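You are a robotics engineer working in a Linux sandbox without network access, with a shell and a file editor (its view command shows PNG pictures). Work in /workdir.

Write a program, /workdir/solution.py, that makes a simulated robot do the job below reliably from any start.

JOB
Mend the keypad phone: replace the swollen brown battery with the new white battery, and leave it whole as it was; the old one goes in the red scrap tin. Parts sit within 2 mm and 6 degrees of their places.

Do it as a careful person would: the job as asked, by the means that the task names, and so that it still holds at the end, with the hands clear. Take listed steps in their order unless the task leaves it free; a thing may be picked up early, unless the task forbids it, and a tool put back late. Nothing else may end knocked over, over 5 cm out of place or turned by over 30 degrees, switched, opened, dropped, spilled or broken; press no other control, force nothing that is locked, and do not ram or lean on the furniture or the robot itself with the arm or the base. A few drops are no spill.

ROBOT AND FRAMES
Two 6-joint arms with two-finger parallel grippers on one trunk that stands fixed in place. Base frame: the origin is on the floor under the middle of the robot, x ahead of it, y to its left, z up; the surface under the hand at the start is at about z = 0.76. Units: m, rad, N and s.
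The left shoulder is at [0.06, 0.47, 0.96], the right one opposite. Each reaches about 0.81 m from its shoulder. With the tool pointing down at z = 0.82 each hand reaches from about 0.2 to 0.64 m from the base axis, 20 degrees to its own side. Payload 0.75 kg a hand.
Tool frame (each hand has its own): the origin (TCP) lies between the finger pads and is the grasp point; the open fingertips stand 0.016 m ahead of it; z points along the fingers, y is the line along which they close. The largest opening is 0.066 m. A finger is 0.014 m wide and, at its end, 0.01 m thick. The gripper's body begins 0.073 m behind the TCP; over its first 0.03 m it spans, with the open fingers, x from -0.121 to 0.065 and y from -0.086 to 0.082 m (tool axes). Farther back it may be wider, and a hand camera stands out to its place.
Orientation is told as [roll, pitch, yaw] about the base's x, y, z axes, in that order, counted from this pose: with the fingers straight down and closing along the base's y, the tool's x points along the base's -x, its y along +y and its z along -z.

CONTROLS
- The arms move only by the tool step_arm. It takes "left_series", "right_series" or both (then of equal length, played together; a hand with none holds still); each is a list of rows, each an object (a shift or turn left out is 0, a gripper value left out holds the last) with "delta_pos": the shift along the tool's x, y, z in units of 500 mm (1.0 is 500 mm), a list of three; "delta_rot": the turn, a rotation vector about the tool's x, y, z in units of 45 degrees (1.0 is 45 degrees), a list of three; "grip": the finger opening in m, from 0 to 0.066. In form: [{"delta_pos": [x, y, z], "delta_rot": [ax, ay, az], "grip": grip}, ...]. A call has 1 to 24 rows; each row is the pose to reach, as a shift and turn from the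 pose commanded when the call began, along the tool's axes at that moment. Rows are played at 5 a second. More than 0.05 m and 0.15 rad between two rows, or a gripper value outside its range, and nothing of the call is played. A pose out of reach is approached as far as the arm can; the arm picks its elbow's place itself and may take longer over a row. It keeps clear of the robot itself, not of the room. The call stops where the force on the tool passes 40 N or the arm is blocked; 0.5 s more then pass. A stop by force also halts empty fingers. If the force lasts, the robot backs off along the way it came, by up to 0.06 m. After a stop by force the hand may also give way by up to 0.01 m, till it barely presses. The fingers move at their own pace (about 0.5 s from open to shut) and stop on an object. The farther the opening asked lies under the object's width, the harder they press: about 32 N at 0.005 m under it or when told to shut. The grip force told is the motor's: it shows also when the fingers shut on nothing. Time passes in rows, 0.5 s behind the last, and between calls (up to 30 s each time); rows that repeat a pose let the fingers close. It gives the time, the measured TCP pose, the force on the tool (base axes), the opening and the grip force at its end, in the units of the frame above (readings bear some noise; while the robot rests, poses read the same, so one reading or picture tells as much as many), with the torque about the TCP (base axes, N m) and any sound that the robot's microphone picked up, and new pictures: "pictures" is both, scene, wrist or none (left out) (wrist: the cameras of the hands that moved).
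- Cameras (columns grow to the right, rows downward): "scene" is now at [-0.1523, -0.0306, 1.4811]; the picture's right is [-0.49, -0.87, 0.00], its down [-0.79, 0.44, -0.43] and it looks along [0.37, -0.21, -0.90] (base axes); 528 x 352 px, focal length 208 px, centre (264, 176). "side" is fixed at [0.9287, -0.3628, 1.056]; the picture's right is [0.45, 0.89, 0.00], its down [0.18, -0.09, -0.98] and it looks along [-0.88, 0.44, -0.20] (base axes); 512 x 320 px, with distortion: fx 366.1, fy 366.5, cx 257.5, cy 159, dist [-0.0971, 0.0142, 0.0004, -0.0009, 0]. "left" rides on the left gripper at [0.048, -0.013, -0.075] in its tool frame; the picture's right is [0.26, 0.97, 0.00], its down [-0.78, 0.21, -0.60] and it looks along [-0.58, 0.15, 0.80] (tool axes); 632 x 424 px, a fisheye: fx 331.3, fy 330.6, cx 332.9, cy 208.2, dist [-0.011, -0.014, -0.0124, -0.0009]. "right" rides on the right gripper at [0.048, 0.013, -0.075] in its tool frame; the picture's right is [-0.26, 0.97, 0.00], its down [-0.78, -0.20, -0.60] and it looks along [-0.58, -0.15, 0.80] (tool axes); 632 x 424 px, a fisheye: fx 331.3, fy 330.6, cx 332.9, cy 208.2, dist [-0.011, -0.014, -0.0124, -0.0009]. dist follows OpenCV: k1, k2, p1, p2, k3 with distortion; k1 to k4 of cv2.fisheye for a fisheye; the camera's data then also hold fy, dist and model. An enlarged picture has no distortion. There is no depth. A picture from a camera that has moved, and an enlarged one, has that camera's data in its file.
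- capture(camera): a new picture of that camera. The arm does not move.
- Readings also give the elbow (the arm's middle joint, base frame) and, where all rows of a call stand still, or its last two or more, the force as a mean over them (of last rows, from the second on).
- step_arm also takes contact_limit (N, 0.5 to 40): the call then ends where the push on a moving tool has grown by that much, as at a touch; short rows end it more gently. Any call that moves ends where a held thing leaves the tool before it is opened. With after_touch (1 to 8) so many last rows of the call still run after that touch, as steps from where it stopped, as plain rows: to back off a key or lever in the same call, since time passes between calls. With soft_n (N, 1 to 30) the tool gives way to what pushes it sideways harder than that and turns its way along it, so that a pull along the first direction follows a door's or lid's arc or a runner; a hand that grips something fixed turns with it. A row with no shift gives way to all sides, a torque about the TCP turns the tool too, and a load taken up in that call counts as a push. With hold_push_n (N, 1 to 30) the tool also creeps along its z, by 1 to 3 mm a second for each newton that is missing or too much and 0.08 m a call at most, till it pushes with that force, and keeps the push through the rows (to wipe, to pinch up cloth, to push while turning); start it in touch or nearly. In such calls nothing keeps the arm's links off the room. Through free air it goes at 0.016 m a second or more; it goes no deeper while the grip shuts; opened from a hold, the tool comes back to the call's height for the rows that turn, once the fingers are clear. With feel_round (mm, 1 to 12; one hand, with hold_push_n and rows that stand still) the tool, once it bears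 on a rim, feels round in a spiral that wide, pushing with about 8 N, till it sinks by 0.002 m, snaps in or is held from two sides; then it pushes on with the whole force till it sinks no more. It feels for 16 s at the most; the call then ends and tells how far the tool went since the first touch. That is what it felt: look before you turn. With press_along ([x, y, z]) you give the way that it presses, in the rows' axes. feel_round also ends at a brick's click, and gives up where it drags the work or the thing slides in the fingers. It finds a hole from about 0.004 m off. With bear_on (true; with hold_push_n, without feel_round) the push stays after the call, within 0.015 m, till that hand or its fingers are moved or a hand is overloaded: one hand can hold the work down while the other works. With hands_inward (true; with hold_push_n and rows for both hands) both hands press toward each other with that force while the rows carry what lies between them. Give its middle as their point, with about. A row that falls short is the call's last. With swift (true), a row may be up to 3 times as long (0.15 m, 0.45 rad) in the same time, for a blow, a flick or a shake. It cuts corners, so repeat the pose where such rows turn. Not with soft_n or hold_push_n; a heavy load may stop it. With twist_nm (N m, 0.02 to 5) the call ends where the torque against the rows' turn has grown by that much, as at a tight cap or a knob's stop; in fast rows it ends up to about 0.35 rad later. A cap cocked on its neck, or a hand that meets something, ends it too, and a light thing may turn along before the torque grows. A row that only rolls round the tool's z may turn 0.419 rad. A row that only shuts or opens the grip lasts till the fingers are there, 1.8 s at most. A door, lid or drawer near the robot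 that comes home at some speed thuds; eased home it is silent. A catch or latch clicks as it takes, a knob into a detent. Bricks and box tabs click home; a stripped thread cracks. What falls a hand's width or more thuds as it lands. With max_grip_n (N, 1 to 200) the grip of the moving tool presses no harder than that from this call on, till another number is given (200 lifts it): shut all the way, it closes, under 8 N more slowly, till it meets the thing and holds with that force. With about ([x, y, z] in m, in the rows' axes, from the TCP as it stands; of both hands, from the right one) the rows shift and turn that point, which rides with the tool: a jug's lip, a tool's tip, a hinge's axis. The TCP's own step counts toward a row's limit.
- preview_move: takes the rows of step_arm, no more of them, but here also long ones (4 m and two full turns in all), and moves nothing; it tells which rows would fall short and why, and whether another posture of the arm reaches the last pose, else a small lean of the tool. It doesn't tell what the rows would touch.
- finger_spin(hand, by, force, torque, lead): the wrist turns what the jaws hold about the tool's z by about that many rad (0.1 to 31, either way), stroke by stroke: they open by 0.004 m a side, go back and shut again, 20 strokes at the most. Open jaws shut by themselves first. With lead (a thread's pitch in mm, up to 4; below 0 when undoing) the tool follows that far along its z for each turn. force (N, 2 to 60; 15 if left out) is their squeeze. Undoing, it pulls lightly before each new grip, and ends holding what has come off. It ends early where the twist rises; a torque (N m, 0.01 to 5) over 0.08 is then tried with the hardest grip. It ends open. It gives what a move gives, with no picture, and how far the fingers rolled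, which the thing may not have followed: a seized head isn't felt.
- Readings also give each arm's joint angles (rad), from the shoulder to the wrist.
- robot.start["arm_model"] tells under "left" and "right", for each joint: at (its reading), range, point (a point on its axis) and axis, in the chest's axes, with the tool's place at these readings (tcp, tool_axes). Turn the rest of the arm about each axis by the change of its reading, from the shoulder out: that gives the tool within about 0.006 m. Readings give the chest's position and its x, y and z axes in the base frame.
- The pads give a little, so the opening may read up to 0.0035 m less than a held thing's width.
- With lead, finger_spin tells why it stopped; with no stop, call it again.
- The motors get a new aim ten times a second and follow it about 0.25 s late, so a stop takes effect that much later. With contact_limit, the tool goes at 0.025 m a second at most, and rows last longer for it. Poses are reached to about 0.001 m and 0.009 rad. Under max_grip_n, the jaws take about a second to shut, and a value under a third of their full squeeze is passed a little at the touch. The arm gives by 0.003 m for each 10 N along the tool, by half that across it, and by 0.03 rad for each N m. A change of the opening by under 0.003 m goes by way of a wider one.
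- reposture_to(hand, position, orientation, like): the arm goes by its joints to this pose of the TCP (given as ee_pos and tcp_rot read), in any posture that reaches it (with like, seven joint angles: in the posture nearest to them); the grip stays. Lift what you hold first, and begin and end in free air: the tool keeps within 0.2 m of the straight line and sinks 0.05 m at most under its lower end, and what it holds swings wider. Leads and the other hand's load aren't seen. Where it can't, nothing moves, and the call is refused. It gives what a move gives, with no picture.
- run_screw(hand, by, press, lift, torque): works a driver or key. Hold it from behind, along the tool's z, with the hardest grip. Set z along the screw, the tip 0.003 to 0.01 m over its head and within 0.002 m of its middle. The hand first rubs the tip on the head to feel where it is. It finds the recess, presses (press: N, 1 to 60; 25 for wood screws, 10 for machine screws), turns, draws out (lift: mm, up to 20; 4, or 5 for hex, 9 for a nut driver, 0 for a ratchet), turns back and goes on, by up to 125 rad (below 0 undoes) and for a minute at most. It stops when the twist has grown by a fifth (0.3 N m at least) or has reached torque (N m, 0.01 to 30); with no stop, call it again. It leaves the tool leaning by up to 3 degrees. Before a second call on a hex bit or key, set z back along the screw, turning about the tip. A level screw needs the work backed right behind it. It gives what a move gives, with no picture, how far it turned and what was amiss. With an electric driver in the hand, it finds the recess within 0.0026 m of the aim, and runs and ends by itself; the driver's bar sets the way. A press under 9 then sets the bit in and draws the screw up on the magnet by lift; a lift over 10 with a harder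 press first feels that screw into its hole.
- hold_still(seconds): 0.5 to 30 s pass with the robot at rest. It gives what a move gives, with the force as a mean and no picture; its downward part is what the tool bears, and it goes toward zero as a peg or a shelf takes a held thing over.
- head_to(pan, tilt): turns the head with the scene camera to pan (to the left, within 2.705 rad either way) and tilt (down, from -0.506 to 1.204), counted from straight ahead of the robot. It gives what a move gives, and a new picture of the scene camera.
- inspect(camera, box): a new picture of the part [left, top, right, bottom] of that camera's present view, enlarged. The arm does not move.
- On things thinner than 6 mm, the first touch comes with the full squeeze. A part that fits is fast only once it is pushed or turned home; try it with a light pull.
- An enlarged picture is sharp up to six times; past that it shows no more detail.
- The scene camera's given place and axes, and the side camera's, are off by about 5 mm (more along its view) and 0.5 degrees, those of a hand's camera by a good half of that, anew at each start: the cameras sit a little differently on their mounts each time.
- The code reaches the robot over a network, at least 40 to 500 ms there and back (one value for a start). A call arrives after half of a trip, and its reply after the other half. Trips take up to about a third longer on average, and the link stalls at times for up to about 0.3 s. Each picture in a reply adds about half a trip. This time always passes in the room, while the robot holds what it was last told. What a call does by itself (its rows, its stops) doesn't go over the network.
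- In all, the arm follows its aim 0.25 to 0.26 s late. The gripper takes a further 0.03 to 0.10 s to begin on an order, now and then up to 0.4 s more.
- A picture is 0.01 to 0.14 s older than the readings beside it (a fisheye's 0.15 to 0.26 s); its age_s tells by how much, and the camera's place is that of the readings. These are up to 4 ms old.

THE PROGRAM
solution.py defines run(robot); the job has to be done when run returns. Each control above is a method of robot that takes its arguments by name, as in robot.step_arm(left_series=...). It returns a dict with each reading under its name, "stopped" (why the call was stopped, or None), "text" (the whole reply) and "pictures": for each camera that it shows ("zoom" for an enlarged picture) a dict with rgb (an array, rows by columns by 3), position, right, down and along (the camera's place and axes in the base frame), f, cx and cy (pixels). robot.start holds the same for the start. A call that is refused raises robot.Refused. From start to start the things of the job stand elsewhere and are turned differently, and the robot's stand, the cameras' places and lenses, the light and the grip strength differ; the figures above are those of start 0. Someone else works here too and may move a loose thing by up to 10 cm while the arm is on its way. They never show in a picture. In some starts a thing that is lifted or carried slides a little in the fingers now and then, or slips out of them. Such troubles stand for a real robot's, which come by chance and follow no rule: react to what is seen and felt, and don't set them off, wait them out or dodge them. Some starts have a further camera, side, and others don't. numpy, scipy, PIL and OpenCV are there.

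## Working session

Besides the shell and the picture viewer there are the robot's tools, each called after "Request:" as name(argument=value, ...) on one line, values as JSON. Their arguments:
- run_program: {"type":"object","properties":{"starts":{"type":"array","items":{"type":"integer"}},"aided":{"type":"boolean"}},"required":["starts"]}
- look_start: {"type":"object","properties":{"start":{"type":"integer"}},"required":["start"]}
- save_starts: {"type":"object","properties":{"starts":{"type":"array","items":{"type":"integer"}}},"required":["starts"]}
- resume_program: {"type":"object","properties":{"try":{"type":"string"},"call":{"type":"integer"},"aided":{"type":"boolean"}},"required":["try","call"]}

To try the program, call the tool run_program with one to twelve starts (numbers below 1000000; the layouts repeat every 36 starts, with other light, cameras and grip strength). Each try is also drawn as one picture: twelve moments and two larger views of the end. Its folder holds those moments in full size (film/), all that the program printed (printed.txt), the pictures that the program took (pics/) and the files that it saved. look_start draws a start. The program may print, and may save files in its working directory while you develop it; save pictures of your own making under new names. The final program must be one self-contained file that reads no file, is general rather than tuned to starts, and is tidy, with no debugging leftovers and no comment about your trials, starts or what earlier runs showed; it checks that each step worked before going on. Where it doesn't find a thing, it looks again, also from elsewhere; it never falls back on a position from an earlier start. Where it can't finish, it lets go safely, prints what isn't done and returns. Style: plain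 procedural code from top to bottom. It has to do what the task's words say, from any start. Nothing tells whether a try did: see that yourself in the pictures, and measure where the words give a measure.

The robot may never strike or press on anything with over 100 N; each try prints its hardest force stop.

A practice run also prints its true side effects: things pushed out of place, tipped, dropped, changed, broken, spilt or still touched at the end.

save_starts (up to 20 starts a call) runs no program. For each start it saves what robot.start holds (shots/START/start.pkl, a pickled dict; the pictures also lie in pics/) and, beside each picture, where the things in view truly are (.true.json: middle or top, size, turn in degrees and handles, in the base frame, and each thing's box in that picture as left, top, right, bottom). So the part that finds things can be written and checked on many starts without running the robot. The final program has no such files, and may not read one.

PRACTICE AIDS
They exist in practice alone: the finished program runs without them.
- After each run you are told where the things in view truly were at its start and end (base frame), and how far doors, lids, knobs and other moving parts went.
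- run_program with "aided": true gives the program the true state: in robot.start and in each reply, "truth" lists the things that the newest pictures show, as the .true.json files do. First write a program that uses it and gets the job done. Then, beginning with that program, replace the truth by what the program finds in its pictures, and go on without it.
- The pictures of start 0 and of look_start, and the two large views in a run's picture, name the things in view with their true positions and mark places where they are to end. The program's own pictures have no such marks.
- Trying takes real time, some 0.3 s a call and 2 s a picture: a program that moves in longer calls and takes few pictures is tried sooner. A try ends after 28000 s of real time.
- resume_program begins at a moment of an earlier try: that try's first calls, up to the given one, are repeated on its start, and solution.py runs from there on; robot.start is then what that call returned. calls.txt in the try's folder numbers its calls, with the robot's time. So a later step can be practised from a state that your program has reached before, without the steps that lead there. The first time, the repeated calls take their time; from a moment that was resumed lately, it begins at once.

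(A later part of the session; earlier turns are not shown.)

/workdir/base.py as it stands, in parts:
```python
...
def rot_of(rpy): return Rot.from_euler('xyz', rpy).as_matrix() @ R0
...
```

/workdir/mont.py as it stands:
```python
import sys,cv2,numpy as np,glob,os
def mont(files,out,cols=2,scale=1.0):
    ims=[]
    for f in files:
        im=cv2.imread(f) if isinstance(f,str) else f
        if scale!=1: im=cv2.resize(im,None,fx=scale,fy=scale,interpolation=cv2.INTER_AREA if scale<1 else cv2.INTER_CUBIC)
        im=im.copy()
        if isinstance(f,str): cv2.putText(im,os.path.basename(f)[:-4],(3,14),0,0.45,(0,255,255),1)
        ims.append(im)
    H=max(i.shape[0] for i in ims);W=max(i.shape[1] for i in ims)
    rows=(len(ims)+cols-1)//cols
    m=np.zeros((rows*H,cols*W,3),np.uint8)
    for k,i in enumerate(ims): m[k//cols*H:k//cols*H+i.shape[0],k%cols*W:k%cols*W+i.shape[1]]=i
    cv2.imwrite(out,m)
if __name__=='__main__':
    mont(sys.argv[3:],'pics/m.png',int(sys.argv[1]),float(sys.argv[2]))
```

```bash
cd /workdir; ls runs/006_start0; P=runs/006_start0/pics; python3 mont.py 3 0.8 $P/*zoom.png; python3 - <<'E'
import pickle,numpy as np
L=pickle.load(open('runs/006_start0/log.pkl','rb'))
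for i,(n,k,o,c) in enumerate(L):
    if n=='step_arm' and i>10:
        print(i,np.round((np.array(L[i+1][3]['right'][0])-[.415,-.042,.832])*1000,1),np.round((np.array(o['right_ee_pos'])-[.415,-.042,.832])*1000,1),o['right_tcp_rot'],o['right_joint angles'],o['right_contact_force'])
    if n=='inspect': print(k,{a:b for a,b in o['pictures']['zoom'].items() if a!='rgb'})
    if n=='step_arm' and 'right' in o['pictures']: print({a:b for a,b in o['pictures']['right'].items() if a!='rgb'},o['right_opening'])
E
```

```text
calls.txt
film
film.png
log.pkl
pics
printed.txt
solution.py
{'position': array([0.3554, 0.0075, 0.9134]), 'right': array([0.6913, 0.7225, 0.0098]), 'down': array([ 0.5748, -0.5581,  0.5985]), 'along': array([ 0.4379, -0.4081, -0.8011]), 'f': 331.3, 'cx': 332.9, 'cy': 208.2, 'fy': 330.6, 'dist': array([-0.011 , -0.014 , -0.0124, -0.0009]), 'model': 'fisheye', 'age_s': 0.206} 0.0658
{'camera': 'right', 'box': [181, 139, 291, 249]} {'position': array([0.3554, 0.0075, 0.9133]), 'right': array([0.6913, 0.7225, 0.0096]), 'down': array([ 0.5749, -0.5579,  0.5985]), 'along': array([ 0.4378, -0.4083, -0.801 ]), 'f': 1678.0, 'cx': 845.5, 'cy': 396.4, 'age_s': 0.219}
{'camera': 'right', 'box': [390, 92, 500, 202]} {'position': array([0.3554, 0.0075, 0.9131]), 'right': array([0.6913, 0.7225, 0.0093]), 'down': array([ 0.575 , -0.5578,  0.5985]), 'along': array([ 0.4376, -0.4084, -0.801 ]), 'f': 1541.0, 'cx': -268.6, 'cy': 644.2, 'age_s': 0.224}
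{'position': array([0.3548, 0.0072, 0.9125]), 'right': array([0.6914, 0.7225, 0.0057]), 'down': array([ 0.5759, -0.5559,  0.5995]), 'along': array([ 0.4362, -0.4113, -0.8004]), 'f': 331.3, 'cx': 332.9, 'cy': 208.2, 'fy': 330.6, 'dist': array([-0.011 , -0.014 , -0.0124, -0.0009]), 'model': 'fisheye', 'age_s': 0.206} 0.0402
{'camera': 'right', 'box': [216, 130, 326, 240]} {'position': array([0.3548, 0.0072, 0.9124]), 'right': array([0.6913, 0.7225, 0.0056]), 'down': array([ 0.5759, -0.5558,  0.5995]), 'along': array([ 0.4362, -0.4113, -0.8004]), 'f': 1777.1, 'cx': 669.2, 'cy': 450.4, 'age_s': 0.232}
{'camera': 'right', 'box': [344, 101, 454, 211]} {'position': array([0.3548, 0.0072, 0.9124]), 'right': array([0.6913, 0.7225, 0.0055]), 'down': array([ 0.576 , -0.5558,  0.5995]), 'along': array([ 0.4361, -0.4114, -0.8004]), 'f': 1727.2, 'cx': -58.0, 'cy': 614.1, 'age_s': 0.234}
{'position': array([0.3533, 0.0069, 0.9095]), 'right': array([0.6902, 0.7236, 0.0038]), 'down': array([ 0.5782, -0.5545,  0.5985]), 'along': array([ 0.4353, -0.4109, -0.8011]), 'f': 331.3, 'cx': 332.9, 'cy': 208.2, 'fy': 330.6, 'dist': array([-0.011 , -0.014 , -0.0124, -0.0009]), 'model': 'fisheye', 'age_s': 0.204} 0.0199
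{'camera': 'right', 'box': [282, 116, 392, 226]} {'position': array([0.3532, 0.0069, 0.9095]), 'right': array([0.6902, 0.7237, 0.0036]), 'down': array([ 0.5783, -0.5544,  0.5985]), 'along': array([ 0.4352, -0.411 , -0.8011]), 'f': 1834.8, 'cx': 291.7, 'cy': 531.8, 'age_s': 0.229}
11 [-26.2  14.5   0. ] [-24.5  15.3   1.6] [0.002, -0.004, -0.504] [0.93, 0.843, 0.0, 1.004, -0.002, 1.293, 1.433] [-0.8, -0.5, 0.9]
{'position': array([0.3531, 0.0068, 0.9091]), 'right': array([0.6902, 0.7236, 0.0027]), 'down': array([ 0.5788, -0.5542,  0.5982]), 'along': array([ 0.4344, -0.4114, -0.8013]), 'f': 331.3, 'cx': 332.9, 'cy': 208.2, 'fy': 330.6, 'dist': array([-0.011 , -0.014 , -0.0124, -0.0009]), 'model': 'fisheye', 'age_s': 0.215} 0.0
{'camera': 'right', 'box': [282, 116, 392, 226]} {'position': array([0.3531, 0.0068, 0.9091]), 'right': array([0.6902, 0.7236, 0.0026]), 'down': array([ 0.5788, -0.5541,  0.5982]), 'along': array([ 0.4344, -0.4114, -0.8013]), 'f': 1834.8, 'cx': 291.7, 'cy': 531.8, 'age_s': 0.207}
13 [0. 0. 0.] [1.1 0.6 2. ] [0.001, -0.001, -0.514] [0.88, 0.86, 0.0, 0.965, 0.0, 1.312, 1.389] [-9.4, -10.5, 0.2]
14 [2. 0. 0.] [2.4 0.1 2. ] [0.001, -0.001, -0.514] [0.876, 0.862, 0.0, 0.963, 0.0, 1.314, 1.388] [-9.1, -11.1, -0.4]
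15 [4. 0. 0.] [3.  0.4 2.1] [0.001, -0.001, -0.514] [0.874, 0.869, 0.0, 0.951, 0.0, 1.319, 1.384] [-10.3, -10.9, 0.4]
16 [6. 0. 0.] [5.2 1.2 2.6] [0.001, 0.001, -0.514] [0.871, 0.876, 0.0, 0.939, 0.0, 1.326, 1.381] [-9.5, -10.6, -0.1]
17 [8. 0. 0.] [8.1 1.5 1.2] [0.001, -0.001, -0.514] [0.869, 0.883, 0.0, 0.925, 0.0, 1.33, 1.379] [-10.1, -11.1, 0.2]
18 [10.  0.  0.] [10.1  2.3  2.9] [0.003, 0.0, -0.511] [0.867, 0.89, 0.0, 0.909, 0.0, 1.34, 1.377] [-11.4, -10.7, -0.7]
19 [12.  0.  0.] [11.3  0.9  2.9] [0.003, 0.0, -0.511] [0.862, 0.899, 0.0, 0.895, 0.0, 1.347, 1.372] [-9.9, -11.1, 0.4]
20 [10.  0.  0.] [11.4  1.   2.8] [0.003, 0.0, -0.511] [0.862, 0.899, 0.0, 0.894, 0.0, 1.347, 1.372] [-0.1, -0.6, 1.9]
21 [8. 0. 0.] [ 9.9 -2.1 -3. ] [-0.008, 0.001, -0.51] [0.864, 0.899, 0.0, 0.911, 0.0, 1.339, 1.372] [5.6, 7.5, 1.2]
22 [6. 0. 0.] [ 6.4 -1.3 -5.8] [-0.012, 0.003, -0.51] [0.867, 0.899, 0.0, 0.922, 0.0, 1.333, 1.375] [7.9, 7.3, 0.0]
23 [4. 0. 0.] [ 6.1 -1.1 -9. ] [-0.017, 0.003, -0.511] [0.869, 0.899, 0.0, 0.932, 0.0, 1.326, 1.379] [7.4, 9.2, 0.5]
24 [2. 0. 0.] [  1.8  -2.7 -12.7] [-0.025, 0.003, -0.511] [0.873, 0.899, 0.0, 0.948, 0.0, 1.319, 1.382] [9.1, 10.9, -1.5]
25 [0. 0. 0.] [  0.2  -0.4 -13.8] [-0.025, 0.003, -0.511] [0.876, 0.899, 0.0, 0.949, 0.0, 1.318, 1.386] [9.2, 10.5, -0.5]
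26 [-2.  0.  0.] [ -2.3  -3.3 -18.2] [-0.033, 0.006, -0.51] [0.878, 0.897, 0.0, 0.967, 0.0, 1.311, 1.388] [10.3, 12.5, -1.6]
27 [-4.  0.  0.] [ -3.7  -3.2 -17.7] [-0.032, 0.004, -0.51] [0.88, 0.89, 0.0, 0.981, 0.0, 1.302, 1.389] [10.6, 11.3, -1.9]
28 [-6.  0.  0.] [ -5.8  -3.8 -18. ] [-0.032, 0.004, -0.51] [0.883, 0.883, 0.0, 0.993, 0.0, 1.297, 1.393] [10.0, 12.5, -1.5]
29 [-4.  0.  0.] [ -5.9  -3.8 -17.8] [-0.032, 0.004, -0.51] [0.883, 0.883, 0.0, 0.995, -0.002, 1.297, 1.393] [0.0, -0.8, -2.6]
30 [-2.  0.  0.] [ -5.1  -2.2 -14. ] [-0.025, 0.005, -0.51] [0.883, 0.881, 0.0, 0.984, -0.002, 1.3, 1.393] [-3.9, -4.1, -3.6]
31 [0. 0. 0.] [ -1.5  -1.  -10.1] [-0.019, 0.002, -0.51] [0.881, 0.881, 0.0, 0.97, -0.002, 1.307, 1.391] [-5.6, -5.8, -2.6]
32 [0. 2. 0.] [-0.8  0.1 -6.8] [-0.012, 0.0, -0.511] [0.88, 0.881, 0.0, 0.96, -0.002, 1.312, 1.391] [-6.6, -7.6, -1.7]
33 [0. 4. 0.] [ 1.5  2.6 -3. ] [-0.005, 0.001, -0.511] [0.881, 0.881, 0.0, 0.946, -0.002, 1.319, 1.391] [-7.8, -9.9, -0.3]
34 [0. 6. 0.] [ 1.5  4.7 -0.5] [0.0, -0.001, -0.508] [0.883, 0.881, 0.0, 0.932, -0.002, 1.326, 1.393] [-8.8, -11.2, -0.5]
35 [0. 8. 0.] [2.2 7.8 1.5] [0.002, -0.002, -0.508] [0.883, 0.888, 0.0, 0.918, -0.002, 1.332, 1.393] [-9.1, -12.2, -0.5]
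36 [ 0. 10.  0.] [1.8 8.4 1.3] [0.002, -0.001, -0.508] [0.887, 0.894, 0.0, 0.908, -0.002, 1.337, 1.396] [-9.7, -11.6, -0.3]
37 [ 0. 12.  0.] [ 1.1 10.8  2.3] [0.0, -0.001, -0.508] [0.89, 0.902, 0.0, 0.89, -0.002, 1.347, 1.398] [-9.1, -11.3, -0.1]
38 [ 0. 10.  0.] [ 1.  10.8  2.2] [0.0, -0.001, -0.506] [0.89, 0.902, 0.0, 0.888, -0.002, 1.347, 1.398] [2.0, 4.2, 2.1]
39 [0. 8. 0.] [-0.4  9.8 -3.6] [-0.007, -0.004, -0.507] [0.89, 0.904, 0.0, 0.906, -0.002, 1.34, 1.398] [5.5, 6.7, 0.8]
40 [0. 6. 0.] [-0.7  6.5 -7.4] [-0.012, 0.001, -0.51] [0.887, 0.904, 0.0, 0.918, -0.002, 1.333, 1.396] [7.2, 9.3, 0.7]
41 [0. 4. 0.] [ -0.2   3.6 -10. ] [-0.018, 0.003, -0.51] [0.885, 0.902, 0.0, 0.929, -0.002, 1.328, 1.395] [7.5, 9.9, 0.0]
42 [0. 2. 0.] [  0.3   1.  -15.1] [-0.027, 0.003, -0.512] [0.881, 0.902, 0.0, 0.941, -0.002, 1.323, 1.393] [8.8, 11.4, -1.7]
43 [0. 0. 0.] [ -1.3  -1.1 -16.6] [-0.033, 0.004, -0.512] [0.88, 0.902, 0.0, 0.953, -0.002, 1.318, 1.391] [10.9, 11.8, -1.3]
44 [ 0. -2.  0.] [ -2.1  -3.1 -17.9] [-0.034, 0.004, -0.512] [0.88, 0.897, 0.0, 0.965, -0.002, 1.312, 1.391] [10.5, 12.6, -1.0]
45 [ 0. -4.  0.] [ -1.7  -5.2 -16. ] [-0.034, 0.004, -0.512] [0.876, 0.89, 0.0, 0.979, -0.002, 1.306, 1.388] [10.0, 11.7, -2.6]
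46 [ 0. -6.  0.] [ -2.6  -6.4 -16.8] [-0.033, 0.004, -0.512] [0.874, 0.883, 0.0, 0.991, -0.002, 1.299, 1.386] [10.5, 12.7, -2.4]
47 [ 0. -4.  0.] [ -2.2  -7.3 -16.4] [-0.033, 0.004, -0.512] [0.874, 0.881, 0.0, 0.993, -0.002, 1.299, 1.384] [-1.5, -0.1, -3.2]
48 [ 0. -2.  0.] [ -0.6  -5.6 -14.7] [-0.026, 0.001, -0.511] [0.874, 0.881, 0.0, 0.986, -0.002, 1.3, 1.384] [-1.7, -4.2, -2.8]
49 [0. 0. 0.] [  0.   -2.9 -11.1] [-0.02, 0.0, -0.51] [0.876, 0.881, 0.0, 0.972, -0.002, 1.307, 1.386] [-4.1, -5.8, -2.2]
50 [0. 0. 2.] [ 1.  -3.1 -8.6] [-0.02, 0.0, -0.51] [0.876, 0.881, 0.0, 0.969, -0.002, 1.311, 1.386] [-3.1, -2.9, -1.8]
51 [0. 0. 4.] [-0.4 -3.  -8.7] [-0.022, 0.002, -0.509] [0.876, 0.881, 0.0, 0.967, -0.002, 1.316, 1.386] [-3.2, -6.6, -2.7]
52 [0. 0. 6.] [ 1.  -4.4 -8. ] [-0.022, 0.002, -0.509] [0.876, 0.881, 0.0, 0.963, -0.002, 1.319, 1.386] [-4.5, -5.3, -2.8]
53 [0. 0. 8.] [ 0.6 -2.9 -6.4] [-0.023, 0.002, -0.509] [0.876, 0.88, 0.0, 0.96, -0.002, 1.326, 1.386] [-4.2, -5.5, -3.6]
54 [ 0.  0. 10.] [ 0.6 -3.8 -5.1] [-0.023, 0.002, -0.509] [0.876, 0.88, 0.0, 0.955, -0.002, 1.33, 1.386] [-4.5, -4.4, -2.8]
55 [ 0.  0. 12.] [ 0.1 -4.2 -4.7] [-0.028, 0.003, -0.51] [0.876, 0.88, 0.0, 0.955, -0.002, 1.335, 1.386] [0.1, 0.0, -2.5]
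56 [ 0.  0. 10.] [-0.1 -2.4 -5.2] [-0.025, 0.002, -0.511] [0.878, 0.88, 0.0, 0.955, -0.002, 1.335, 1.388] [0.7, 1.5, -1.9]
57 [0. 0. 8.] [-0.1 -2.3 -5. ] [-0.025, 0.002, -0.511] [0.878, 0.88, 0.0, 0.953, -0.002, 1.335, 1.388] [0.2, 0.4, -1.1]
58 [0. 0. 6.] [-1.5 -2.6 -3.4] [-0.023, 0.001, -0.508] [0.878, 0.88, 0.0, 0.953, -0.002, 1.333, 1.388] [0.1, 0.7, -0.7]
59 [0. 0. 4.] [ 1.  -0.5 -4.1] [-0.017, 0.0, -0.51] [0.878, 0.88, 0.0, 0.953, -0.002, 1.326, 1.388] [3.9, 4.1, 0.0]
60 [0. 0. 2.] [ 0.9  0.3 -4.6] [-0.014, -0.001, -0.509] [0.878, 0.878, 0.0, 0.953, -0.002, 1.323, 1.388] [6.1, 5.8, 0.4]
61 [0. 0. 0.] [ 2.   1.2 -2.9] [-0.01, -0.001, -0.51] [0.878, 0.878, 0.0, 0.955, -0.002, 1.318, 1.388] [5.7, 5.6, 1.5]
62 [ 0.  0. -2.] [ 1.1 -0.2 -6.2] [-0.01, -0.001, -0.51] [0.878, 0.878, 0.0, 0.96, -0.002, 1.311, 1.388] [5.5, 6.6, 0.4]
63 [ 0.  0. -4.] [ 1.6 -0.8 -6.7] [-0.008, -0.001, -0.51] [0.878, 0.878, 0.0, 0.963, -0.002, 1.306, 1.388] [4.2, 6.2, 1.3]
64 [ 0.  0. -6.] [ 2.  -0.4 -6.9] [-0.002, -0.003, -0.509] [0.878, 0.878, 0.0, 0.963, -0.002, 1.302, 1.388] [4.9, 5.6, 2.2]
65 [ 0.  0. -4.] [ 1.9 -0.6 -7.2] [-0.002, -0.003, -0.509] [0.878, 0.878, 0.0, 0.965, -0.002, 1.302, 1.388] [5.4, 6.3, 0.1]
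66 [ 0.  0. -2.] [ 1.3 -0.1 -7.2] [-0.004, -0.003, -0.509] [0.878, 0.878, 0.0, 0.965, -0.002, 1.302, 1.388] [0.2, -0.4, -0.8]
67 [0. 0. 0.] [ 0.8 -0.6 -7.2] [-0.01, -0.001, -0.51] [0.878, 0.878, 0.0, 0.965, -0.002, 1.306, 1.388] [-0.6, -1.2, -0.7]
```

View /workdir/pics/m.png

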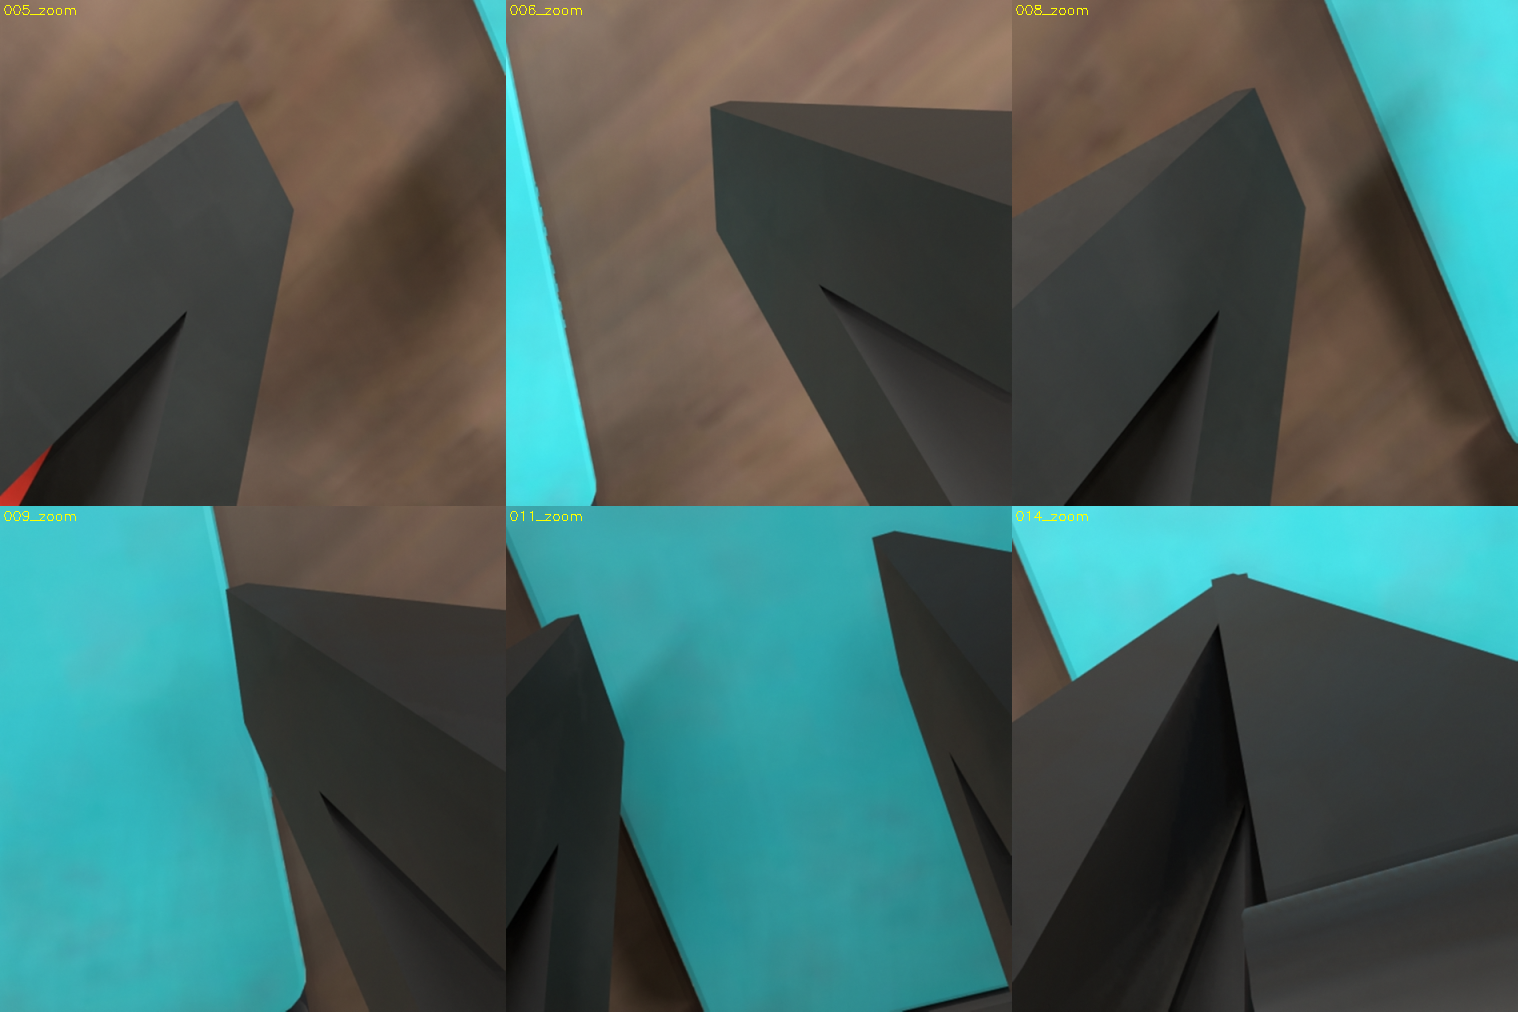

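```bash
cd /workdir; cat > kin.py <<'E'
import numpy as np
from scipy.spatial.transform import Rotation as Rot
J=[0,1,3,4,5,6]
class Arm:
    def __init__(s,start,h):
        m=start['arm_model'][h]; C=np.array(start['chest position'],float)
        s.at=np.array(m['at'])[J]; s.pt=np.array(m['point'])[J]+C; a=np.array(m['axis'])[J]; s.ax=a/np.linalg.norm(a,axis=1)[:,None]
        s.tcp=np.array(m['tcp'])+C; s.R=Rot.from_matrix(np.array(m['tool_axes']).T).as_matrix(); s.rng=np.array(m['range'])[J]
    def fk(s,q,jac=False):
        R=np.eye(3);t=np.zeros(3);A=[];P=[]
        for i in range(6):
            A.append(R@s.ax[i]);P.append(R@s.pt[i]+t)
            Ri=Rot.from_rotvec(s.ax[i]*(q[i]-s.at[i])).as_matrix()
            t=t+R@(s.pt[i]-Ri@s.pt[i]);R=R@Ri
        p=R@s.tcp+t
        if jac:
            A=np.array(A);P=np.array(P)
            return p,R@s.R,np.vstack([np.cross(A,p-P).T,A.T])
        return p,R@s.R
    def ik(s,p,R,q):
        q=np.array(q,float)
        for _ in range(60):
            p0,R0,Jm=s.fk(q,True)
            e=np.r_[p-p0,Rot.from_matrix(R@R0.T).as_rotvec()]
            if np.abs(e).max()<1e-6: break
            d=Jm.T@np.linalg.solve(Jm@Jm.T+1e-6*np.eye(6),e)
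            q+=d*min(1,0.3/np.abs(d).max())
        return q
E
python3 - <<'E'
import pickle,numpy as np
from kin import *
from base import rot_of
np.set_printoptions(suppress=True,linewidth=200)
L=pickle.load(open('runs/006_start0/log.pkl','rb'))
A=Arm(L[0][2],'right')
for i,(n,k,o,c) in enumerate(L[:-1]):
    if n=='step_arm' and i>1:
        q=np.array(o['right_joint angles'])[J]
        qc=A.ik(*L[i+1][3]['right'],q)
        p,R=A.fk(q)
        s=''
        if 'right' in o['pictures']:
            pic=o['pictures']['right']; s=str(np.round(R.T@(pic['position']-p)*1000,1))
        print(i,np.round(qc*1000),np.round((qc-q)*1000),np.round((p-o['right_ee_pos'])*1000,1),np.round(Rot.from_matrix(R@rot_of(o['right_tcp_rot']).T).as_rotvec()*1000),s)
E
```

```text
2 [ 879.  827.  936.    1. 1379. 1384.] [ 3.  5. -5.  3.  2.  9.] [ 0.1 -0.8 -0.5] [-1.  2.  1.] 
3 [ 932.  838. 1017.    1. 1286. 1437.] [  3.   0.  22.   4. -14.   4.] [ 0.6 -1.  -0.5] [-1. -0. -1.] [ 48.8  12.  -75. ]
6 [ 932.  838. 1017.    1. 1286. 1437.] [  2.  -3.  22.   4. -14.   4.] [ 0.9  0.6 -0.3] [ 2. -1.  1.] [ 48.6  11.5 -75.8]
9 [ 932.  838. 1017.    1. 1286. 1437.] [ 2. -3. 13.  3. -7.  4.] [ 0.8 -0.3  0.2] [ 2. -0.  1.] [ 49.5  11.5 -75.4]
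11 [ 932.  838. 1017.    1. 1286. 1437.] [ 2. -5. 13.  3. -7.  4.] [ 0.8 -0.4 -0.4] [-0.  1.  1.] [ 49.6  11.4 -76.1]
13 [ 879.  859.  977.    1. 1306. 1384.] [-1. -1. 12.  1. -6. -5.] [-0.2  1.3  1. ] [ 3. -2.  4.] 
14 [ 876.  865.  966.    1. 1311. 1381.] [ 0.  3.  3.  1. -3. -7.] [0.1 0.3 0.5] [ 1. -1.  1.] 
15 [ 873.  871.  955.    1. 1316. 1378.] [-1.  2.  4.  1. -3. -6.] [ 1.3  0.3 -0. ] [ 1. -1.  3.] 
16 [ 871.  877.  943.    1. 1322. 1376.] [-0.  1.  4.  1. -4. -5.] [ 1.  -0.8 -1. ] [-1. -2.  3.] 
17 [ 868.  883.  932.    1. 1327. 1373.] [-1. -0.  7.  1. -3. -6.] [ 0.3 -0.2  0.6] [ 2. -2.  3.] 
18 [ 865.  889.  920.    1. 1333. 1370.] [-2. -1. 11.  1. -7. -7.] [ 0.1 -0.6 -0.4] [-1. -1.  0.] 
19 [ 862.  895.  908.    1. 1339. 1368.] [ 0. -4. 13.  1. -8. -4.] [ 1.8 -0.1 -1.3] [-3.  0.  0.] 
20 [ 865.  889.  920.    1. 1333. 1370.] [  3. -10.  26.   1. -14.  -2.] [ 1.9 -0.  -0.9] [-2. -0.  0.] 
21 [ 868.  883.  932.    1. 1327. 1373.] [  4. -16.  21.   1. -12.   1.] [ 0.6  1.5 -0.1] [ 1. -1.  1.] 
22 [ 871.  877.  943.    1. 1322. 1376.] [  4. -22.  21.   1. -11.   1.] [ 1.7  0.5 -0.5] [-1. -1.  1.] 
23 [ 873.  871.  955.    1. 1316. 1378.] [  4. -28.  23.   1. -10.  -1.] [ 0.3 -0.1 -0.2] [ 1. -2.  0.] 
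24 [ 876.  865.  966.    1. 1311. 1381.] [  3. -34.  18.   1.  -8.  -1.] [ 0.9  0.6 -1.1] [1. 0. 1.] 
25 [ 879.  859.  977.    1. 1306. 1384.] [  3. -40.  28.   1. -12.  -2.] [ 1.1 -0.7 -0.3] [1. 0. 0.] 
26 [ 882.  853.  988.    1. 1300. 1387.] [  4. -44.  21.   1. -11.  -1.] [0.6 0.3 0.1] [-0. -1. -1.] 
27 [ 884.  848.  999.    1. 1295. 1390.] [  4. -42.  18.   1.  -7.   1.] [ 0.4 -0.  -0.5] [1. 0. 0.] 
28 [ 887.  842. 1009.    1. 1290. 1392.] [  4. -41.  16.   1.  -7.  -1.] [0.3 0.5 0.3] [ 1.  0. -1.] 
29 [ 884.  848.  999.    1. 1295. 1390.] [  1. -35.   4.   3.  -2.  -3.] [ 0.3 -0.2 -0.5] [-1. -0. -0.] 
30 [ 882.  853.  988.    1. 1300. 1387.] [ -1. -28.   4.   3.   0.  -6.] [ 1.3  0.4 -0.1] [-0. -4. -0.] 
31 [ 879.  859.  977.    1. 1306. 1384.] [ -2. -22.   7.   3.  -1.  -7.] [0.2 0.5 0. ] [ 1. -3. -0.] 
32 [ 881.  866.  964.    1. 1312. 1386.] [  1. -15.   4.   3.  -0.  -5.] [ 1.1  0.5 -0.4] [ 0. -1. -0.] 
33 [ 883.  873.  950.    1. 1318. 1389.] [ 2. -8.  4.  3. -1. -2.] [-0.   0.3 -0.2] [-1. -3.  1.] 
34 [ 886.  880.  936.    1. 1325. 1391.] [ 3. -1.  4.  3. -1. -2.] [0.7 0.7 1.4] [ 1. -3. -2.] 
35 [ 888.  888.  922.    1. 1332. 1393.] [ 5. -0.  4.  3. -0.  0.] [ 1.  -1.  -0.5] [ 0. -2. -2.] 
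36 [ 890.  895.  908.    1. 1339. 1395.] [ 3.  1. -0.  3.  2. -1.] [ 0.3  0.5 -0.7] [-1. -2. -1.] 
37 [ 892.  903.  893.    1. 1346. 1398.] [ 2.  1.  3.  3. -1. -0.] [ 0.8  0.6 -1. ] [ 1. -3. -0.] 
38 [ 890.  895.  908.    1. 1339. 1395.] [ 0. -7. 20.  3. -8. -3.] [ 1.2  1.  -0.3] [ 2. -4. -2.] 
39 [ 888.  888.  922.    1. 1332. 1393.] [ -2. -16.  16.   3.  -8.  -5.] [ 0.3 -0.9 -0.9] [-0.  3. -1.] 
40 [ 886.  880.  936.    1. 1325. 1391.] [ -1. -24.  18.   3.  -8.  -5.] [ 0.7 -0.1 -0.5] [-2. -1.  1.] 
41 [ 883.  873.  950.    1. 1318. 1389.] [ -2. -29.  21.   3. -10.  -6.] [-0.   0.7 -0. ] [-1. -3. -0.] 
42 [ 881.  866.  964.    1. 1312. 1386.] [  0. -36.  23.   3. -11.  -7.] [-0.3  0.1  1.7] [ 2. -3. -0.] 
43 [ 879.  859.  977.    1. 1306. 1384.] [ -1. -43.  24.   3. -12.  -7.] [ 0.2  0.  -0.3] [ 1. -2.  1.] 
44 [ 876.  852.  990.    1. 1299. 1382.] [ -4. -45.  25.   3. -13.  -9.] [0.1 0.9 0.4] [ 1. -2.  1.] 
45 [ 874.  845. 1003.    1. 1293. 1379.] [ -2. -45.  24.   3. -13.  -9.] [ 0.2  0.2 -1.6] [ 0. -1. -0.] 
46 [ 872.  839. 1016.    1. 1287. 1377.] [ -2. -44.  25.   3. -12.  -9.] [ 1.3 -0.1 -0.4] [ 1. -2. -0.] 
47 [ 874.  845. 1003.    1. 1293. 1379.] [  0. -36.  10.   3.  -6.  -5.] [ 0.7  0.5 -0.2] [ 1. -2.  2.] 
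48 [ 876.  852.  990.    1. 1299. 1382.] [  2. -29.   4.   3.  -1.  -2.] [0.3 0.2 0. ] [1. 0. 1.] 
49 [ 879.  859.  977.    1. 1306. 1384.] [  3. -22.   5.   3.  -1.  -2.] [0.5 0.2 0.4] [ 2. -0. -0.] 
50 [ 879.  857.  975.    1. 1310. 1384.] [  3. -24.   6.   3.  -1.  -2.] [-0.5  0.5 -1.2] [ 1.  0. -0.] 
51 [ 879.  854.  973.    1. 1315. 1384.] [  3. -27.   6.   3.  -1.  -2.] [ 0.7  0.  -0.5] [-1. -0. -1.] 
52 [ 879.  852.  970.    1. 1320. 1384.] [  3. -29.   7.   3.   1.  -2.] [-0.4  1.8 -0.1] [ 0. -1. -1.] 
53 [ 879.  850.  968.    1. 1324. 1384.] [  3. -30.   8.   3.  -2.  -2.] [-0.3  0.  -0.2] [-1.  0. -1.] 
54 [ 879.  847.  965.    1. 1329. 1384.] [  3. -33.  10.   3.  -1.  -2.] [ 0.1  1.4 -0.1] [-0. -0. -1.] 
55 [ 879.  845.  963.    1. 1334. 1384.] [  3. -35.   8.   3.  -1.  -2.] [-0.   1.  -0.5] [-0. -0. -0.] 
56 [ 879.  847.  965.    1. 1329. 1384.] [  1. -33.  10.   3.  -6.  -4.] [-0.7 -0.1  0. ] [-3.  2.  1.] 
57 [ 879.  850.  968.    1. 1324. 1384.] [  1. -30.  15.   3. -11.  -4.] [-0.3  0.2  0.4] [-1.  1.  1.] 
58 [ 879.  852.  970.    1. 1320. 1384.] [  1. -28.  17.   3. -13.  -4.] [ 1.3  0.8 -1.2] [-1.  1. -2.] 
59 [ 879.  854.  973.    1. 1315. 1384.] [  1. -26.  20.   3. -11.  -4.] [-0.3 -0.2 -0.5] [-0.  1. -0.] 
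60 [ 879.  857.  975.    1. 1310. 1384.] [  1. -21.  22.   3. -13.  -4.] [ 0.4 -0.3  1.1] [ 2. -0. -1.] 
61 [ 879.  859.  977.    1. 1306. 1384.] [  1. -19.  22.   3. -12.  -4.] [-0.5 -0.9 -1.2] [ 0. -0. -0.] 
62 [ 879.  861.  979.    1. 1301. 1384.] [  1. -17.  19.   3. -10.  -4.] [0.5 0.5 0.6] [ 2. -2. -0.] 
63 [ 879.  864.  982.    1. 1296. 1384.] [  1. -14.  19.   3. -10.  -4.] [0.1 1.3 0.3] [ 2. -2. -0.] 
64 [ 879.  867.  984.    1. 1292. 1384.] [  1. -11.  21.   3. -10.  -4.] [0.2 1.5 0.5] [ 1.  0. -1.] 
65 [ 879.  864.  982.    1. 1296. 1384.] [  1. -14.  17.   3.  -6.  -4.] [-0.1  1.2  0.2] [-1.  2. -1.] 
66 [ 879.  861.  979.    1. 1301. 1384.] [  1. -17.  14.   3.  -1.  -4.] [0.5 0.7 0.2] [ 1.  1. -1.] 
67 [ 879.  859.  977.    1. 1306. 1384.] [  1. -19.  12.   3.  -0.  -4.] [0.5 0.6 0.2] [ 2. -2. -0.] 
```

```bash
cd /workdir; python3 - <<'E'
import pickle,numpy as np,cv2
from scipy.optimize import least_squares
from kin import *
from base import rot_of
np.set_printoptions(suppress=True,linewidth=200,precision=4)
L=pickle.load(open('runs/006_start0/log.pkl','rb'))
Z=[o['pictures']['zoom'] for n,k,o,c in L if n=='inspect']
# nominal camera in tool frame, averaged
for h in ['left','right']:
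    Rs=[];ts=[]
    for s in range(36):
        st=pickle.load(open(f'shots/{s}/start.pkl','rb')); pic=st['pictures'][h]
        R=rot_of(st[h+'_tcp_rot']); Rs.append(R.T@np.array([pic['right'],pic['down'],pic['along']]).T); ts.append(R.T@(pic['position']-st[h+'_ee_pos']))
        if s<6: print(h,pic['f'],pic['fy'],pic['cx'],pic['cy'],pic['dist'],ts[-1],Rs[-1][:,2])
    Rc=Rot.from_matrix(np.array(Rs)).mean(); print(h,Rc.as_matrix(),Rc.as_rotvec(),np.mean(ts,0),np.std(ts,0),np.std((Rc.inv()*Rot.from_matrix(np.array(Rs))).as_rotvec(),0))
Rc=Rc.as_matrix(); tc=np.mean(ts,0)
obs=[(0,-1,.0658,(237,101),(293,209)),(1,1,.0658,(204,107),(210,231)),(2,-1,.0402,(242,88),(293,208)),(3,1,.0402,(226,84),(244,215)),(4,-1,.0199,(73,108),(118,235)),(4,1,.0199,(366,32),(395,168))]
obs[3]=(3,1,.0402,(226,84),(244,215))
def res(x):
    r=[]
    for i,s,g,A,B in obs:
        for k,uv in enumerate((A,B)):
            P=np.array([x[2*k],x[4]+s*(g/2+x[5]),x[2*k+1]]); c=Rc.T@(P-tc); z=Z[i]
            r+=[z['cx']+z['f']*c[0]/c[2]-uv[0]/0.8,z['cy']+z['f']*c[1]/c[2]-uv[1]/0.8]
    return r
o=least_squares(res,[0.007,0.016,-0.007,0.016,0,0]);print(o.x*1000,np.round(o.fun,1))
E
```

```text
left 331.3 330.6 332.9 208.2 [-0.011  -0.014  -0.0124 -0.0009] [ 0.0483 -0.0119 -0.0748] [-0.5767  0.1524  0.8026]
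left 331.3 330.6 332.9 208.2 [-0.011  -0.014  -0.0124 -0.0009] [ 0.0479 -0.0128 -0.0733] [-0.5782  0.1543  0.8012]
left 331.3 330.6 332.9 208.2 [-0.011  -0.014  -0.0124 -0.0009] [ 0.0479 -0.0132 -0.0756] [-0.5781  0.1504  0.802 ]
left 331.3 330.6 332.9 208.2 [-0.011  -0.014  -0.0124 -0.0009] [ 0.0493 -0.0117 -0.074 ] [-0.5762  0.1544  0.8025]
left 331.3 330.6 332.9 208.2 [-0.011  -0.014  -0.0124 -0.0009] [ 0.0488 -0.0133 -0.0743] [-0.5775  0.1535  0.8018]
left 331.3 330.6 332.9 208.2 [-0.011  -0.014  -0.0124 -0.0009] [ 0.0482 -0.0141 -0.0758] [-0.5772  0.1527  0.8022]
left [[ 0.2562 -0.7757 -0.5768]
 [ 0.9666  0.2053  0.1532]
 [-0.0004 -0.5968  0.8024]] [-0.5442 -0.4182  1.2642] [ 0.0481 -0.0127 -0.0742] [0.0007 0.0008 0.0008] [0.0014 0.0013 0.0013]
right 331.3 330.6 332.9 208.2 [-0.011  -0.014  -0.0124 -0.0009] [ 0.0485  0.0124 -0.0749] [-0.5782 -0.1531  0.8013]
right 331.3 330.6 332.9 208.2 [-0.011  -0.014  -0.0124 -0.0009] [ 0.047   0.0136 -0.0753] [-0.5762 -0.1519  0.8031]
right 331.3 330.6 332.9 208.2 [-0.011  -0.014  -0.0124 -0.0009] [ 0.0473  0.0126 -0.0754] [-0.5778 -0.1522  0.802 ]
right 331.3 330.6 332.9 208.2 [-0.011  -0.014  -0.0124 -0.0009] [ 0.0477  0.012  -0.0745] [-0.5777 -0.1524  0.8019]
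right 331.3 330.6 332.9 208.2 [-0.011  -0.014  -0.0124 -0.0009] [ 0.0474  0.013  -0.0747] [-0.5786 -0.1532  0.8011]
right 331.3 330.6 332.9 208.2 [-0.011  -0.014  -0.0124 -0.0009] [ 0.0487  0.0122 -0.0759] [-0.5772 -0.1516  0.8025]
right [[-0.2561 -0.7757 -0.5768]
 [ 0.9667 -0.2056 -0.1527]
 [-0.0001 -0.5967  0.8025]] [-0.4483 -0.5824  1.7593] [ 0.0481  0.0128 -0.0752] [0.0009 0.0007 0.0008] [0.0013 0.0011 0.0013]
[11.3813 14.8278  1.4407 14.9939  1.9011 -0.142 ] [ 0.4 -2.1  1.  -1.6 -0.7  2.3  0.7  0.6 -2.2 -1.3 -1.7 -2.1  1.   1.   3.   2.  -0.2 -1.3  0.6 -1.  -1.3  1.9 -0.3  1.2]
```

```bash
cd /workdir; cat > vis.py <<'E'
import numpy as np, cv2
from scipy.spatial.transform import Rotation as Rot

def pixels(pic, P):
    """Points in the camera's frame -> pixels."""
    x, y, z = P[..., 0], P[..., 1], P[..., 2]
    if pic.get('model') == 'fisheye':
        r = np.hypot(x, y) + 1e-12
        t = np.arctan2(r, z); k = pic['dist']; s = t * t
        g = t * (1 + s * (k[0] + s * (k[1] + s * (k[2] + s * k[3])))) / r
    else:
        g = 1 / np.maximum(z, 1e-4)
    return np.stack([pic['cx'] + pic['f'] * x * g, pic['cy'] + pic.get('fy', pic['f']) * y * g], -1)

def rays(pic, uv):
    uv = np.asarray(uv, float)
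    a = (uv[..., 0] - pic['cx']) / pic['f']; b = (uv[..., 1] - pic['cy']) / pic.get('fy', pic['f'])
    if pic.get('model') == 'fisheye':
        d = np.hypot(a, b) + 1e-12; t = d.copy(); k = pic['dist']
        for _ in range(12):
            s = t * t
            t = np.minimum(d / (1 + s * (k[0] + s * (k[1] + s * (k[2] + s * k[3])))), 1.3)
        v = np.stack([a / d * np.sin(t), b / d * np.sin(t), np.cos(t)], -1)
    else:
        v = np.stack([a, b, np.ones_like(a)], -1)
    return v / np.linalg.norm(v, axis=-1, keepdims=True)

def sample(img, uv):
    return cv2.remap(img, uv[..., 0].astype(np.float32), uv[..., 1].astype(np.float32), cv2.INTER_LINEAR, borderMode=cv2.BORDER_REPLICATE)

def find_edges(pic, img, P, T, reach):
    """Strongest colour step across each model point."""
    uv = pixels(pic, P); t = pixels(pic, P + 1e-4 * T) - uv
    t /= np.linalg.norm(t, axis=1, keepdims=True) + 1e-12
    n = np.stack([t[:, 1], -t[:, 0]], 1)
    s = np.arange(-reach - 1, reach + 1.01, 0.5)
    prof = sum(sample(img, uv[:, None] + s[None, :, None] * n[:, None] + a * t[:, None]) for a in (-1.5, 0, 1.5)) / 3
    g = np.linalg.norm(prof[:, 2:] - prof[:, :-2], axis=2); s = s[1:-1]
    k = np.clip(np.argmax(g * np.exp(-0.5 * (s / reach) ** 2), 1), 1, len(s) - 2); i = np.arange(len(k))
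    a, b, c = g[i, k - 1], g[i, k], g[i, k + 1]
    d = s[k] + 0.5 * np.clip(0.5 * (a - c) / np.minimum(a - 2 * b + c, -1e-6), -1, 1)
    H, W = img.shape[:2]
    ok = (uv[:, 0] > 3) & (uv[:, 0] < W - 4) & (uv[:, 1] > 3) & (uv[:, 1] < H - 4)
    return uv + d[:, None] * n, n, b * ok
def segs(S, n=12, lo=0.08, hi=0.92):
    P = []; T = []
    for a, b in S:
        a = np.array(a); b = np.array(b)
        for u in np.linspace(lo, hi, n): P.append(a + u * (b - a)); T.append((b - a) / np.linalg.norm(b - a))
    return np.array(P), np.array(T)
MOUNT = {'left': (Rot.from_rotvec([-0.5442, -0.4182, 1.2642]).as_matrix(), np.array([0.048, -0.0128, -0.075])),
         'right': (Rot.from_rotvec([-0.4483, -0.5824, 1.7593]).as_matrix(), np.array([0.048, 0.0128, -0.075]))}
E
cat > cal1.py <<'E'
import pickle,numpy as np,cv2
from scipy.optimize import least_squares
from vis import *
import mont
np.set_printoptions(suppress=True,linewidth=200,precision=4)
L=pickle.load(open('runs/006_start0/log.pkl','rb'))
Z=[o['pictures']['zoom'] for n,k,o,c in L if n=='inspect']
F=[o['pictures']['right'] for n,k,o,c in L if n=='step_arm' and 'right' in o['pictures']]
Rc,tc=MOUNT['right']
def model(x,s,g):
    xa,za,xb,zb,ta,sb,so,sy,si,y0,dg=x[:11]
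    y=y0+s*(g/2+dg); Ln=0.025
    S=[([xa,y,za],[xb,y,zb]),([xb,y,zb],[xb-sb*Ln,y,zb-Ln]),([xa,y+s*ta,za],[xa+so*Ln,y+s*(ta+sy*Ln),za-Ln]),([xa,y,za],[xa+si*Ln,y,za-Ln])]
    return S
hand=[(0,-1,.0658,[(237,505),(0,219),(219,105),(0,278)]),(1,1,.0658,[(362,505),(505,111),(224,101),(505,205)]),(2,-1,.0402,[(258,505),(0,217),(224,93),(0,307)]),(3,1,.0402,[(369,505),(505,104),(248,78),(505,265)])]
x0=np.array([.01138,.01483,.00144,.01499,.002,.3,.3,.3,.3,.0019,0])
def r0(y):
    x=x0.copy();x[4:9]=y;r=[]
    for i,s,g,pts in hand:
        S=model(x,s,g)
        for k,uv in zip((1,2,2,3),pts):
            a,b=pixels(Z[i],(np.array(S[k])-tc)@Rc);d=(b-a)/np.linalg.norm(b-a);e=np.array(uv)/.8-a;r.append(d[0]*e[1]-d[1]*e[0])
    return r
o=least_squares(r0,x0[4:9]);x0[4:9]=o.x;print(x0,o.fun)
views=[(Z[0],-1,.066),(Z[1],1,.066),(Z[2],-1,.04),(Z[3],1,.04),(Z[4],-1,.02),(Z[4],1,.02)]
x=np.r_[x0,0,0,0]
def pts(x,s,g):
    P,T=segs(model(x,s,g),20);R=Rc@Rot.from_rotvec(x[11:14]).as_matrix();return (P-tc)@R,T@R
for reach in (10,5,3,3):
    M=[find_edges(p,cv2.GaussianBlur(p['rgb'].astype(np.float32),(0,0),0.8),*pts(x,s,g),reach) for p,s,g in views]
    def res(x): return np.concatenate([((pixels(p,pts(x,s,g)[0])-m[0])*m[1]).sum(1)*np.minimum(m[2]/6,1) for (p,s,g),m in zip(views,M)]+[x[11:14]/0.01])
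    o=least_squares(res,x,loss='cauchy',f_scale=0.5,x_scale='jac');x=o.x;print(x*1000,np.median(np.abs(o.fun)))
ims=[]
for p,s,g in views:
    im=p['rgb'][...,::-1].copy()
    for u in pixels(p,pts(x,s,g)[0]): cv2.circle(im,(int(round(u[0])),int(round(u[1]))),1,(0,255,0),-1)
    ims.append(im)
mont.mont(ims,'pics/m.png',3,0.8)
E
python3 cal1.py
```

```text
[0.0114 0.0148 0.0014 0.015  0.0011 0.1847 0.1758 0.5153 0.2664 0.0019 0.    ] [-16.0147  -0.3454  -2.0152 -37.8594 -14.2468  -2.2781  -3.2828  14.0096  -3.5903  -1.3804  -4.1453 -38.4535 -31.919    0.8341  -1.7945 -59.1024]
[ 10.9857  15.5856   0.8943  15.6826   1.8464 114.0186 205.9071 397.6137 256.3968   2.4708  -0.0661   0.9743   4.7044   4.3024] 0.3036835347811755
[ 10.9711  15.6005   0.8792  15.698    1.8546 120.343  204.766  404.4572 257.3592   2.4631  -0.0611   0.9534   4.6494   4.2768] 0.2664299032417377
[ 10.9669  15.591    0.8849  15.6909   1.8681 121.2486 205.048  403.7708 257.9519   2.4796  -0.0634   0.9564   4.8011   4.3279] 0.21424272661108124
[ 10.9639  15.5961   0.8843  15.6983   1.8717 121.3995 205.2542 403.1257 257.9918   2.4783  -0.0616   0.955    4.7888   4.3342] 0.22697371636107086
```

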